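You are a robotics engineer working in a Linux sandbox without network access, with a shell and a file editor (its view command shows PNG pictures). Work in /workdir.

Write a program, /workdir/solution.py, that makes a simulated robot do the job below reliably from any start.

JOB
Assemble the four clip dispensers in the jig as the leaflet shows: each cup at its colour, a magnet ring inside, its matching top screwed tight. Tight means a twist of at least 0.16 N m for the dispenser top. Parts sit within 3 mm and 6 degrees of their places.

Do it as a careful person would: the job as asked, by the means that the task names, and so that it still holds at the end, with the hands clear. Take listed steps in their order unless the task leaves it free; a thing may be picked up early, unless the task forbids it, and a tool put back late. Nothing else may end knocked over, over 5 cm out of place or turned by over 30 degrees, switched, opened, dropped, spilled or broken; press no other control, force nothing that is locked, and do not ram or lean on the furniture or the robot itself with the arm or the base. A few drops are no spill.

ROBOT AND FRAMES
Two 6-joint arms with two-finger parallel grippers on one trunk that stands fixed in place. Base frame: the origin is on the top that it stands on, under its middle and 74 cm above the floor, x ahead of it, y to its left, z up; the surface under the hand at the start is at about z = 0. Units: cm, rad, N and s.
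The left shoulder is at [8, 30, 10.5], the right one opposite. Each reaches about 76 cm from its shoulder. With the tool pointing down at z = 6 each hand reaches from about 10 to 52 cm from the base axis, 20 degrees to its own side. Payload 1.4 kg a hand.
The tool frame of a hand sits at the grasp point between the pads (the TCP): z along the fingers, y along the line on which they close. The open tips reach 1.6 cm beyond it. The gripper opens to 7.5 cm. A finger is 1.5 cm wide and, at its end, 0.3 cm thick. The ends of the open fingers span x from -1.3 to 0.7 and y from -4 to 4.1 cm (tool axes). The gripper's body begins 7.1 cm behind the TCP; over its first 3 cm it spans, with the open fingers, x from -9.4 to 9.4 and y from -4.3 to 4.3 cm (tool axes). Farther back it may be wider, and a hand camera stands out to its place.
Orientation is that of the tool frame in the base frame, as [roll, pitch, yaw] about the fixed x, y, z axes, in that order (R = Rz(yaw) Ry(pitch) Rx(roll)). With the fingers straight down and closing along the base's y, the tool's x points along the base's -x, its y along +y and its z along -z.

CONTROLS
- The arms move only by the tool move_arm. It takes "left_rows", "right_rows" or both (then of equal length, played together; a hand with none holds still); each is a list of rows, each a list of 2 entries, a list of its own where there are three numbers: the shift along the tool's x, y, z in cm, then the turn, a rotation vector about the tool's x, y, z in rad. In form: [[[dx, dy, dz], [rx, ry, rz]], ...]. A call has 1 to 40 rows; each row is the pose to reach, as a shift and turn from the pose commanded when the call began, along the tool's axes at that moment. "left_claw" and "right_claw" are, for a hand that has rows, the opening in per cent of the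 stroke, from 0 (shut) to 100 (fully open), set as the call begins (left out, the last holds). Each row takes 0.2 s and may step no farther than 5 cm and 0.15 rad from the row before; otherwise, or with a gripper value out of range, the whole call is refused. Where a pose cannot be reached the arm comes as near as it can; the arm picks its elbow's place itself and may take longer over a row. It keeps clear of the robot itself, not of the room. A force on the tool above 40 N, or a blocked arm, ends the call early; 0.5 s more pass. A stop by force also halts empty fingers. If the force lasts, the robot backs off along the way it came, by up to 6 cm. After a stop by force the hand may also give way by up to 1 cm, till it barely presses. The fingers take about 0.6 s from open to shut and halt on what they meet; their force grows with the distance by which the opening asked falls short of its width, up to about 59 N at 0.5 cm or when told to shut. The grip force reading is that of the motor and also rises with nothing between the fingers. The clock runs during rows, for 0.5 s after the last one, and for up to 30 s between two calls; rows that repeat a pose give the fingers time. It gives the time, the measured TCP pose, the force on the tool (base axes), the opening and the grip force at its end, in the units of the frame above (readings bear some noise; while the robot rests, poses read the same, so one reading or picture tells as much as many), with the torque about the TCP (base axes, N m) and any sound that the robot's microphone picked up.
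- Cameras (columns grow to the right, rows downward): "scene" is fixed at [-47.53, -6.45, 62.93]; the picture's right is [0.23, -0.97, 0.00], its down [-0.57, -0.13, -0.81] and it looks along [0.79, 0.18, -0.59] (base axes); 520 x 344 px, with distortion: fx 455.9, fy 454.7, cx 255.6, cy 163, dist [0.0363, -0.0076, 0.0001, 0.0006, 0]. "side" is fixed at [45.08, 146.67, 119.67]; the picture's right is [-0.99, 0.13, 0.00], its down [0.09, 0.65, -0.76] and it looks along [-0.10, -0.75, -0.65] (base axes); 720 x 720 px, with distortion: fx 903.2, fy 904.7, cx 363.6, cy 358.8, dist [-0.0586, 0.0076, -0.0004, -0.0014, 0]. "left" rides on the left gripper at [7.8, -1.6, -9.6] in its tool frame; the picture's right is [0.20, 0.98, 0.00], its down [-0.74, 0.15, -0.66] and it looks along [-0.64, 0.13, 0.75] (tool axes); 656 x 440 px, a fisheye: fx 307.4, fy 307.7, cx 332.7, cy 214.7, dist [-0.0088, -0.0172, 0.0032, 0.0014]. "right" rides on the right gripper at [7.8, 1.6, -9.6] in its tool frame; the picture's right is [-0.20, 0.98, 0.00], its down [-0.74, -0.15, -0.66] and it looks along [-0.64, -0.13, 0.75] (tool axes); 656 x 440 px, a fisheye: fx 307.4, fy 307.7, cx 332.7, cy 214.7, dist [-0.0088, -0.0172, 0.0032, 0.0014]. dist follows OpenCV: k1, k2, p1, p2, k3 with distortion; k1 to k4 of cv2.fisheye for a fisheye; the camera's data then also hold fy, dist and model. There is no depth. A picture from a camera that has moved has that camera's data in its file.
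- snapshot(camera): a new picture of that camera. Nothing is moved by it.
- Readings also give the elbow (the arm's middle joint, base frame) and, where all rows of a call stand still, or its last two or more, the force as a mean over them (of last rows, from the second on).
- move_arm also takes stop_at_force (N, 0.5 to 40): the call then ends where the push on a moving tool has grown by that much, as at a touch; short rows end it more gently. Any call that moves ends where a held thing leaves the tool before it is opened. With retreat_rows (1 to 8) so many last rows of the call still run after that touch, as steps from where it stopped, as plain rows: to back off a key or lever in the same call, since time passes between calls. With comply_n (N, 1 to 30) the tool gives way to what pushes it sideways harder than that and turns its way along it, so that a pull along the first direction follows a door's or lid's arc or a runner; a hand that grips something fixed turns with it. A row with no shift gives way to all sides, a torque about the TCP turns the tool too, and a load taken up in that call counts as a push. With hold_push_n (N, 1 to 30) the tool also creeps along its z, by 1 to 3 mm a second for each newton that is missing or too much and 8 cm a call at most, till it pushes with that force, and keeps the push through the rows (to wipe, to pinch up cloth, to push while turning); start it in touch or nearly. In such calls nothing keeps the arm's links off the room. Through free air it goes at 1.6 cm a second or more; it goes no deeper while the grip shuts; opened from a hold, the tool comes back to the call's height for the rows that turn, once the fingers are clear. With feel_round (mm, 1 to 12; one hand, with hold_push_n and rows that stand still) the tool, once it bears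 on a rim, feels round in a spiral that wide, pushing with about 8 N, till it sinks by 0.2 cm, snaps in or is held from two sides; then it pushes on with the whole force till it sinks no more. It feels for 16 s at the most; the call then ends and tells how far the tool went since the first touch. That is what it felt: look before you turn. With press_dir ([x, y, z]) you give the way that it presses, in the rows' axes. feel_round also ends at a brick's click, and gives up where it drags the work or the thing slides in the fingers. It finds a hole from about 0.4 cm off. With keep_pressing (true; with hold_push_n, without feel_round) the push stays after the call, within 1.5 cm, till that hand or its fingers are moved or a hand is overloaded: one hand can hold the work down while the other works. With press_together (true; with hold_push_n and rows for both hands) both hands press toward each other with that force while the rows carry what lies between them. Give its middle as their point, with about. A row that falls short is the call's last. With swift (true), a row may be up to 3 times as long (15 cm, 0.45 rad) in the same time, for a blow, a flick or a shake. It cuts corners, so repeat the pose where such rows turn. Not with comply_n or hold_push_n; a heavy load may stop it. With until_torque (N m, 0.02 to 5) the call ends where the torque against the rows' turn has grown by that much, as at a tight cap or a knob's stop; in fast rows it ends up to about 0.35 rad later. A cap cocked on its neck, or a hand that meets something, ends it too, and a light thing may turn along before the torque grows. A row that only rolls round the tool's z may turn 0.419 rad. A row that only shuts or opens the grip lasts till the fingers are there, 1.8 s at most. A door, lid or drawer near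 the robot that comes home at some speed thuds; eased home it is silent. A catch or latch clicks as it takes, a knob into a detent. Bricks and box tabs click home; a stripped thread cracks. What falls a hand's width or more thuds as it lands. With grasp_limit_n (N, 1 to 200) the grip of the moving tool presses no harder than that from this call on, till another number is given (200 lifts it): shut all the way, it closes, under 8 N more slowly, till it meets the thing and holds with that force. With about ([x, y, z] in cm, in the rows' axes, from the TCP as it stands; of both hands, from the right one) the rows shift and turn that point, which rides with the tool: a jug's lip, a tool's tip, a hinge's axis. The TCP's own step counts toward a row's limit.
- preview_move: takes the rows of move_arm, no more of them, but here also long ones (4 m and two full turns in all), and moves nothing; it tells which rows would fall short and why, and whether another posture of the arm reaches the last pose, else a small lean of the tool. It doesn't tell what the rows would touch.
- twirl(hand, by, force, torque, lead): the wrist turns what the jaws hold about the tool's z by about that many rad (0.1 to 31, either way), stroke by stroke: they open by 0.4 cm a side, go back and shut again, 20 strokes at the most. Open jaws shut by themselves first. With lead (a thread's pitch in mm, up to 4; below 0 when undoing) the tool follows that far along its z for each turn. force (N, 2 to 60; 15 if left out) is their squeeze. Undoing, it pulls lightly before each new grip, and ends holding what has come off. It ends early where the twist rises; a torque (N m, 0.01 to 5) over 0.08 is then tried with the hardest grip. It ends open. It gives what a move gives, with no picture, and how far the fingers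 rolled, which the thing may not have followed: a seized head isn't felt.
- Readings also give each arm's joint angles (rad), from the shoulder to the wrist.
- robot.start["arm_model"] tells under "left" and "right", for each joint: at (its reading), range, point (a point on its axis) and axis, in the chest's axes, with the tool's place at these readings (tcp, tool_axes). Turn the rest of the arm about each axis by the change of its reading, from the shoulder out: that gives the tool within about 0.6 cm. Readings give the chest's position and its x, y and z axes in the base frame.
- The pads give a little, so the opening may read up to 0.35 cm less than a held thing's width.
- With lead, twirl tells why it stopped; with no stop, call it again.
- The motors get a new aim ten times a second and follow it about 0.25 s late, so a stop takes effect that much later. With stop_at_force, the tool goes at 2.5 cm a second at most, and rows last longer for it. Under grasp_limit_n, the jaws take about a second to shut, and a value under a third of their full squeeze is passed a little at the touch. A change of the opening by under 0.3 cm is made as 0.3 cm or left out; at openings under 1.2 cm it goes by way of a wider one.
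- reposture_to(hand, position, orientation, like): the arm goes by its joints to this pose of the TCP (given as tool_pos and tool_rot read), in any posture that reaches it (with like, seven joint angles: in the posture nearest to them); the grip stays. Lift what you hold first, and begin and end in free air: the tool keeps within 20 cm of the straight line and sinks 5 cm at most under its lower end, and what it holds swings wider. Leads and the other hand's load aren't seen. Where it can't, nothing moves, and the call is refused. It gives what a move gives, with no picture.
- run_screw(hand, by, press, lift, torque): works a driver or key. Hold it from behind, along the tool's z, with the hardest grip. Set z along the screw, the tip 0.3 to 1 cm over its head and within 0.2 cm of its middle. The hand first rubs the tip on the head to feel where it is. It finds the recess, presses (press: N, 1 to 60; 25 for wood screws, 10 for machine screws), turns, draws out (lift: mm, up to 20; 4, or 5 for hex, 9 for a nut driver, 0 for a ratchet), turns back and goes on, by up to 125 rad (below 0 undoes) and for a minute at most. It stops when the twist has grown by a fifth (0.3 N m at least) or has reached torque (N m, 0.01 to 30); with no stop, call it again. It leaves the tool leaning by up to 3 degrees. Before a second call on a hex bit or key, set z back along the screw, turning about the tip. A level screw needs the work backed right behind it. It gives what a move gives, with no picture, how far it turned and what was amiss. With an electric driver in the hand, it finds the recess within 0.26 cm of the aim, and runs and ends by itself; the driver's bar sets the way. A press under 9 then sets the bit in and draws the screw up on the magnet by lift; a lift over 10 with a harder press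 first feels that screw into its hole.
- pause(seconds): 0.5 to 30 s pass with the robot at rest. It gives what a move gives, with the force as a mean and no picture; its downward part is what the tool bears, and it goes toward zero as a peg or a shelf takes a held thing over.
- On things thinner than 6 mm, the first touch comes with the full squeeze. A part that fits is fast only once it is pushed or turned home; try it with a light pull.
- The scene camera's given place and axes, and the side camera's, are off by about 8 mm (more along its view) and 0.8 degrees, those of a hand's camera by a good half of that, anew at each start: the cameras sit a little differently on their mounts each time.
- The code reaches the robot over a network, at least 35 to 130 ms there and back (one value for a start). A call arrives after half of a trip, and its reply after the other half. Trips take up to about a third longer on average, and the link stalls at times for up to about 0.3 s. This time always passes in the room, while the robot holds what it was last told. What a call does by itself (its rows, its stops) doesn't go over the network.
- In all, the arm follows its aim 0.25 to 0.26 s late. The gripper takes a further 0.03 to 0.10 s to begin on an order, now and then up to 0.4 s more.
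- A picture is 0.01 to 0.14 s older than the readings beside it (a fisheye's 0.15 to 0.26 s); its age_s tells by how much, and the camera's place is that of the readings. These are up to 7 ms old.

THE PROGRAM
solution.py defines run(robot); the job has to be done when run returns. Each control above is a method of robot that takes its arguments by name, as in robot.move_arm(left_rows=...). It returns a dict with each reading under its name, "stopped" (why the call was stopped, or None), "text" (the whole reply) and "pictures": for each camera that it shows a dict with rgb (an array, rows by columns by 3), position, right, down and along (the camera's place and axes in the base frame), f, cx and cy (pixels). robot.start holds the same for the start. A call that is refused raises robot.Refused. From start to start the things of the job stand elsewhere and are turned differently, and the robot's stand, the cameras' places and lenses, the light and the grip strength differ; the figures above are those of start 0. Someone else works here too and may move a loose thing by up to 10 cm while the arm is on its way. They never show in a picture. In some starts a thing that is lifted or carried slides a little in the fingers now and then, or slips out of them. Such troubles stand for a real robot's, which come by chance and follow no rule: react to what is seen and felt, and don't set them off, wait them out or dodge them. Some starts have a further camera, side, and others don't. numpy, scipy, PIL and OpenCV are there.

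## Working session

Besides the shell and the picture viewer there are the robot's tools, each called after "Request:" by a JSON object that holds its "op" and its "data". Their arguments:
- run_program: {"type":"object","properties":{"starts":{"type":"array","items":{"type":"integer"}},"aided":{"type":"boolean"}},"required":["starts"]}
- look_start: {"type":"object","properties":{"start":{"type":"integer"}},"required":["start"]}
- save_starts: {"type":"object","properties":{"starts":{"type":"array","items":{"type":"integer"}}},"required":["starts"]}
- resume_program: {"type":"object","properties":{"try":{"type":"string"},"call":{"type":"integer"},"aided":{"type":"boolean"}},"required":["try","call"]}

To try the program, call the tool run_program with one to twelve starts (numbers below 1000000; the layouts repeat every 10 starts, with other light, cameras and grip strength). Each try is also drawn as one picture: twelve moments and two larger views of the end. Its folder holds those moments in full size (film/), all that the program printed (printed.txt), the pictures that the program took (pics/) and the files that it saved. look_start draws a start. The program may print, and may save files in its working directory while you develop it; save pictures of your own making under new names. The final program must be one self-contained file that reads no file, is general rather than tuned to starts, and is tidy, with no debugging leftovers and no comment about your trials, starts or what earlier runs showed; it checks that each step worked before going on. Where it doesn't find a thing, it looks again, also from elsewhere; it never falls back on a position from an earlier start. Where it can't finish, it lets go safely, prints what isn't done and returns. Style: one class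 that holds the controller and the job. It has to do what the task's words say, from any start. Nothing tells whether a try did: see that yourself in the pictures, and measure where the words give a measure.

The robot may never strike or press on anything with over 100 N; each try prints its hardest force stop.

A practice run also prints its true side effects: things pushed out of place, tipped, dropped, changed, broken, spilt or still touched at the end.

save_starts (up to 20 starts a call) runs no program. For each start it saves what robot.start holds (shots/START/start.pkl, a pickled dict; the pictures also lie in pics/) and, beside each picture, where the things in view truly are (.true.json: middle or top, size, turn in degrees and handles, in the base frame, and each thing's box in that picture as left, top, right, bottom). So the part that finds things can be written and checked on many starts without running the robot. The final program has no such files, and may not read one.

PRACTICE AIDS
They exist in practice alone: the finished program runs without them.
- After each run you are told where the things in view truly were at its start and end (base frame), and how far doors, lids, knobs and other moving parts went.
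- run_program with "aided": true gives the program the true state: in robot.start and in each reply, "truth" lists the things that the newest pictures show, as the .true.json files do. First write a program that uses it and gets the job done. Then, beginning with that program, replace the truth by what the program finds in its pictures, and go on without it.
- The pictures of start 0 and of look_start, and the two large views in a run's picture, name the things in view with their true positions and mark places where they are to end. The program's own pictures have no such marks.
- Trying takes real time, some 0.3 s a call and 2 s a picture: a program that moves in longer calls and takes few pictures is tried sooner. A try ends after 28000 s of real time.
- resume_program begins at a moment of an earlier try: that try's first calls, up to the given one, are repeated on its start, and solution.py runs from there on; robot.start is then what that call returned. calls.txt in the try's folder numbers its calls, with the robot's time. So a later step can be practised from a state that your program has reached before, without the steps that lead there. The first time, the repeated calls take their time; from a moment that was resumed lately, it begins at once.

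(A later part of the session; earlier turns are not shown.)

View /workdir/v/a.png

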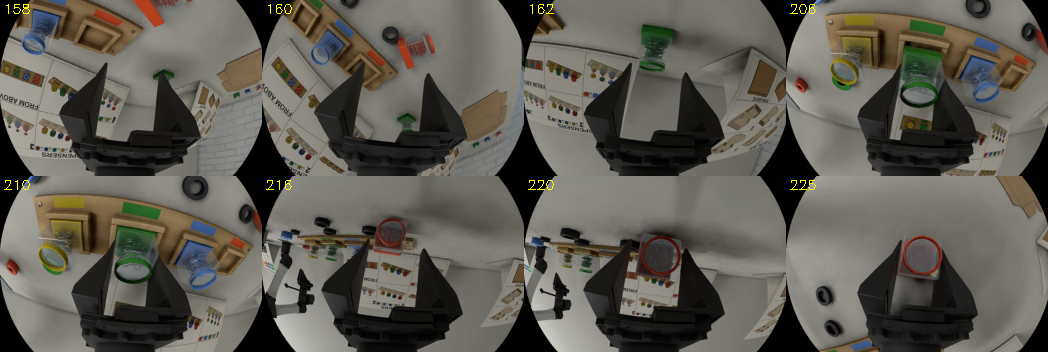

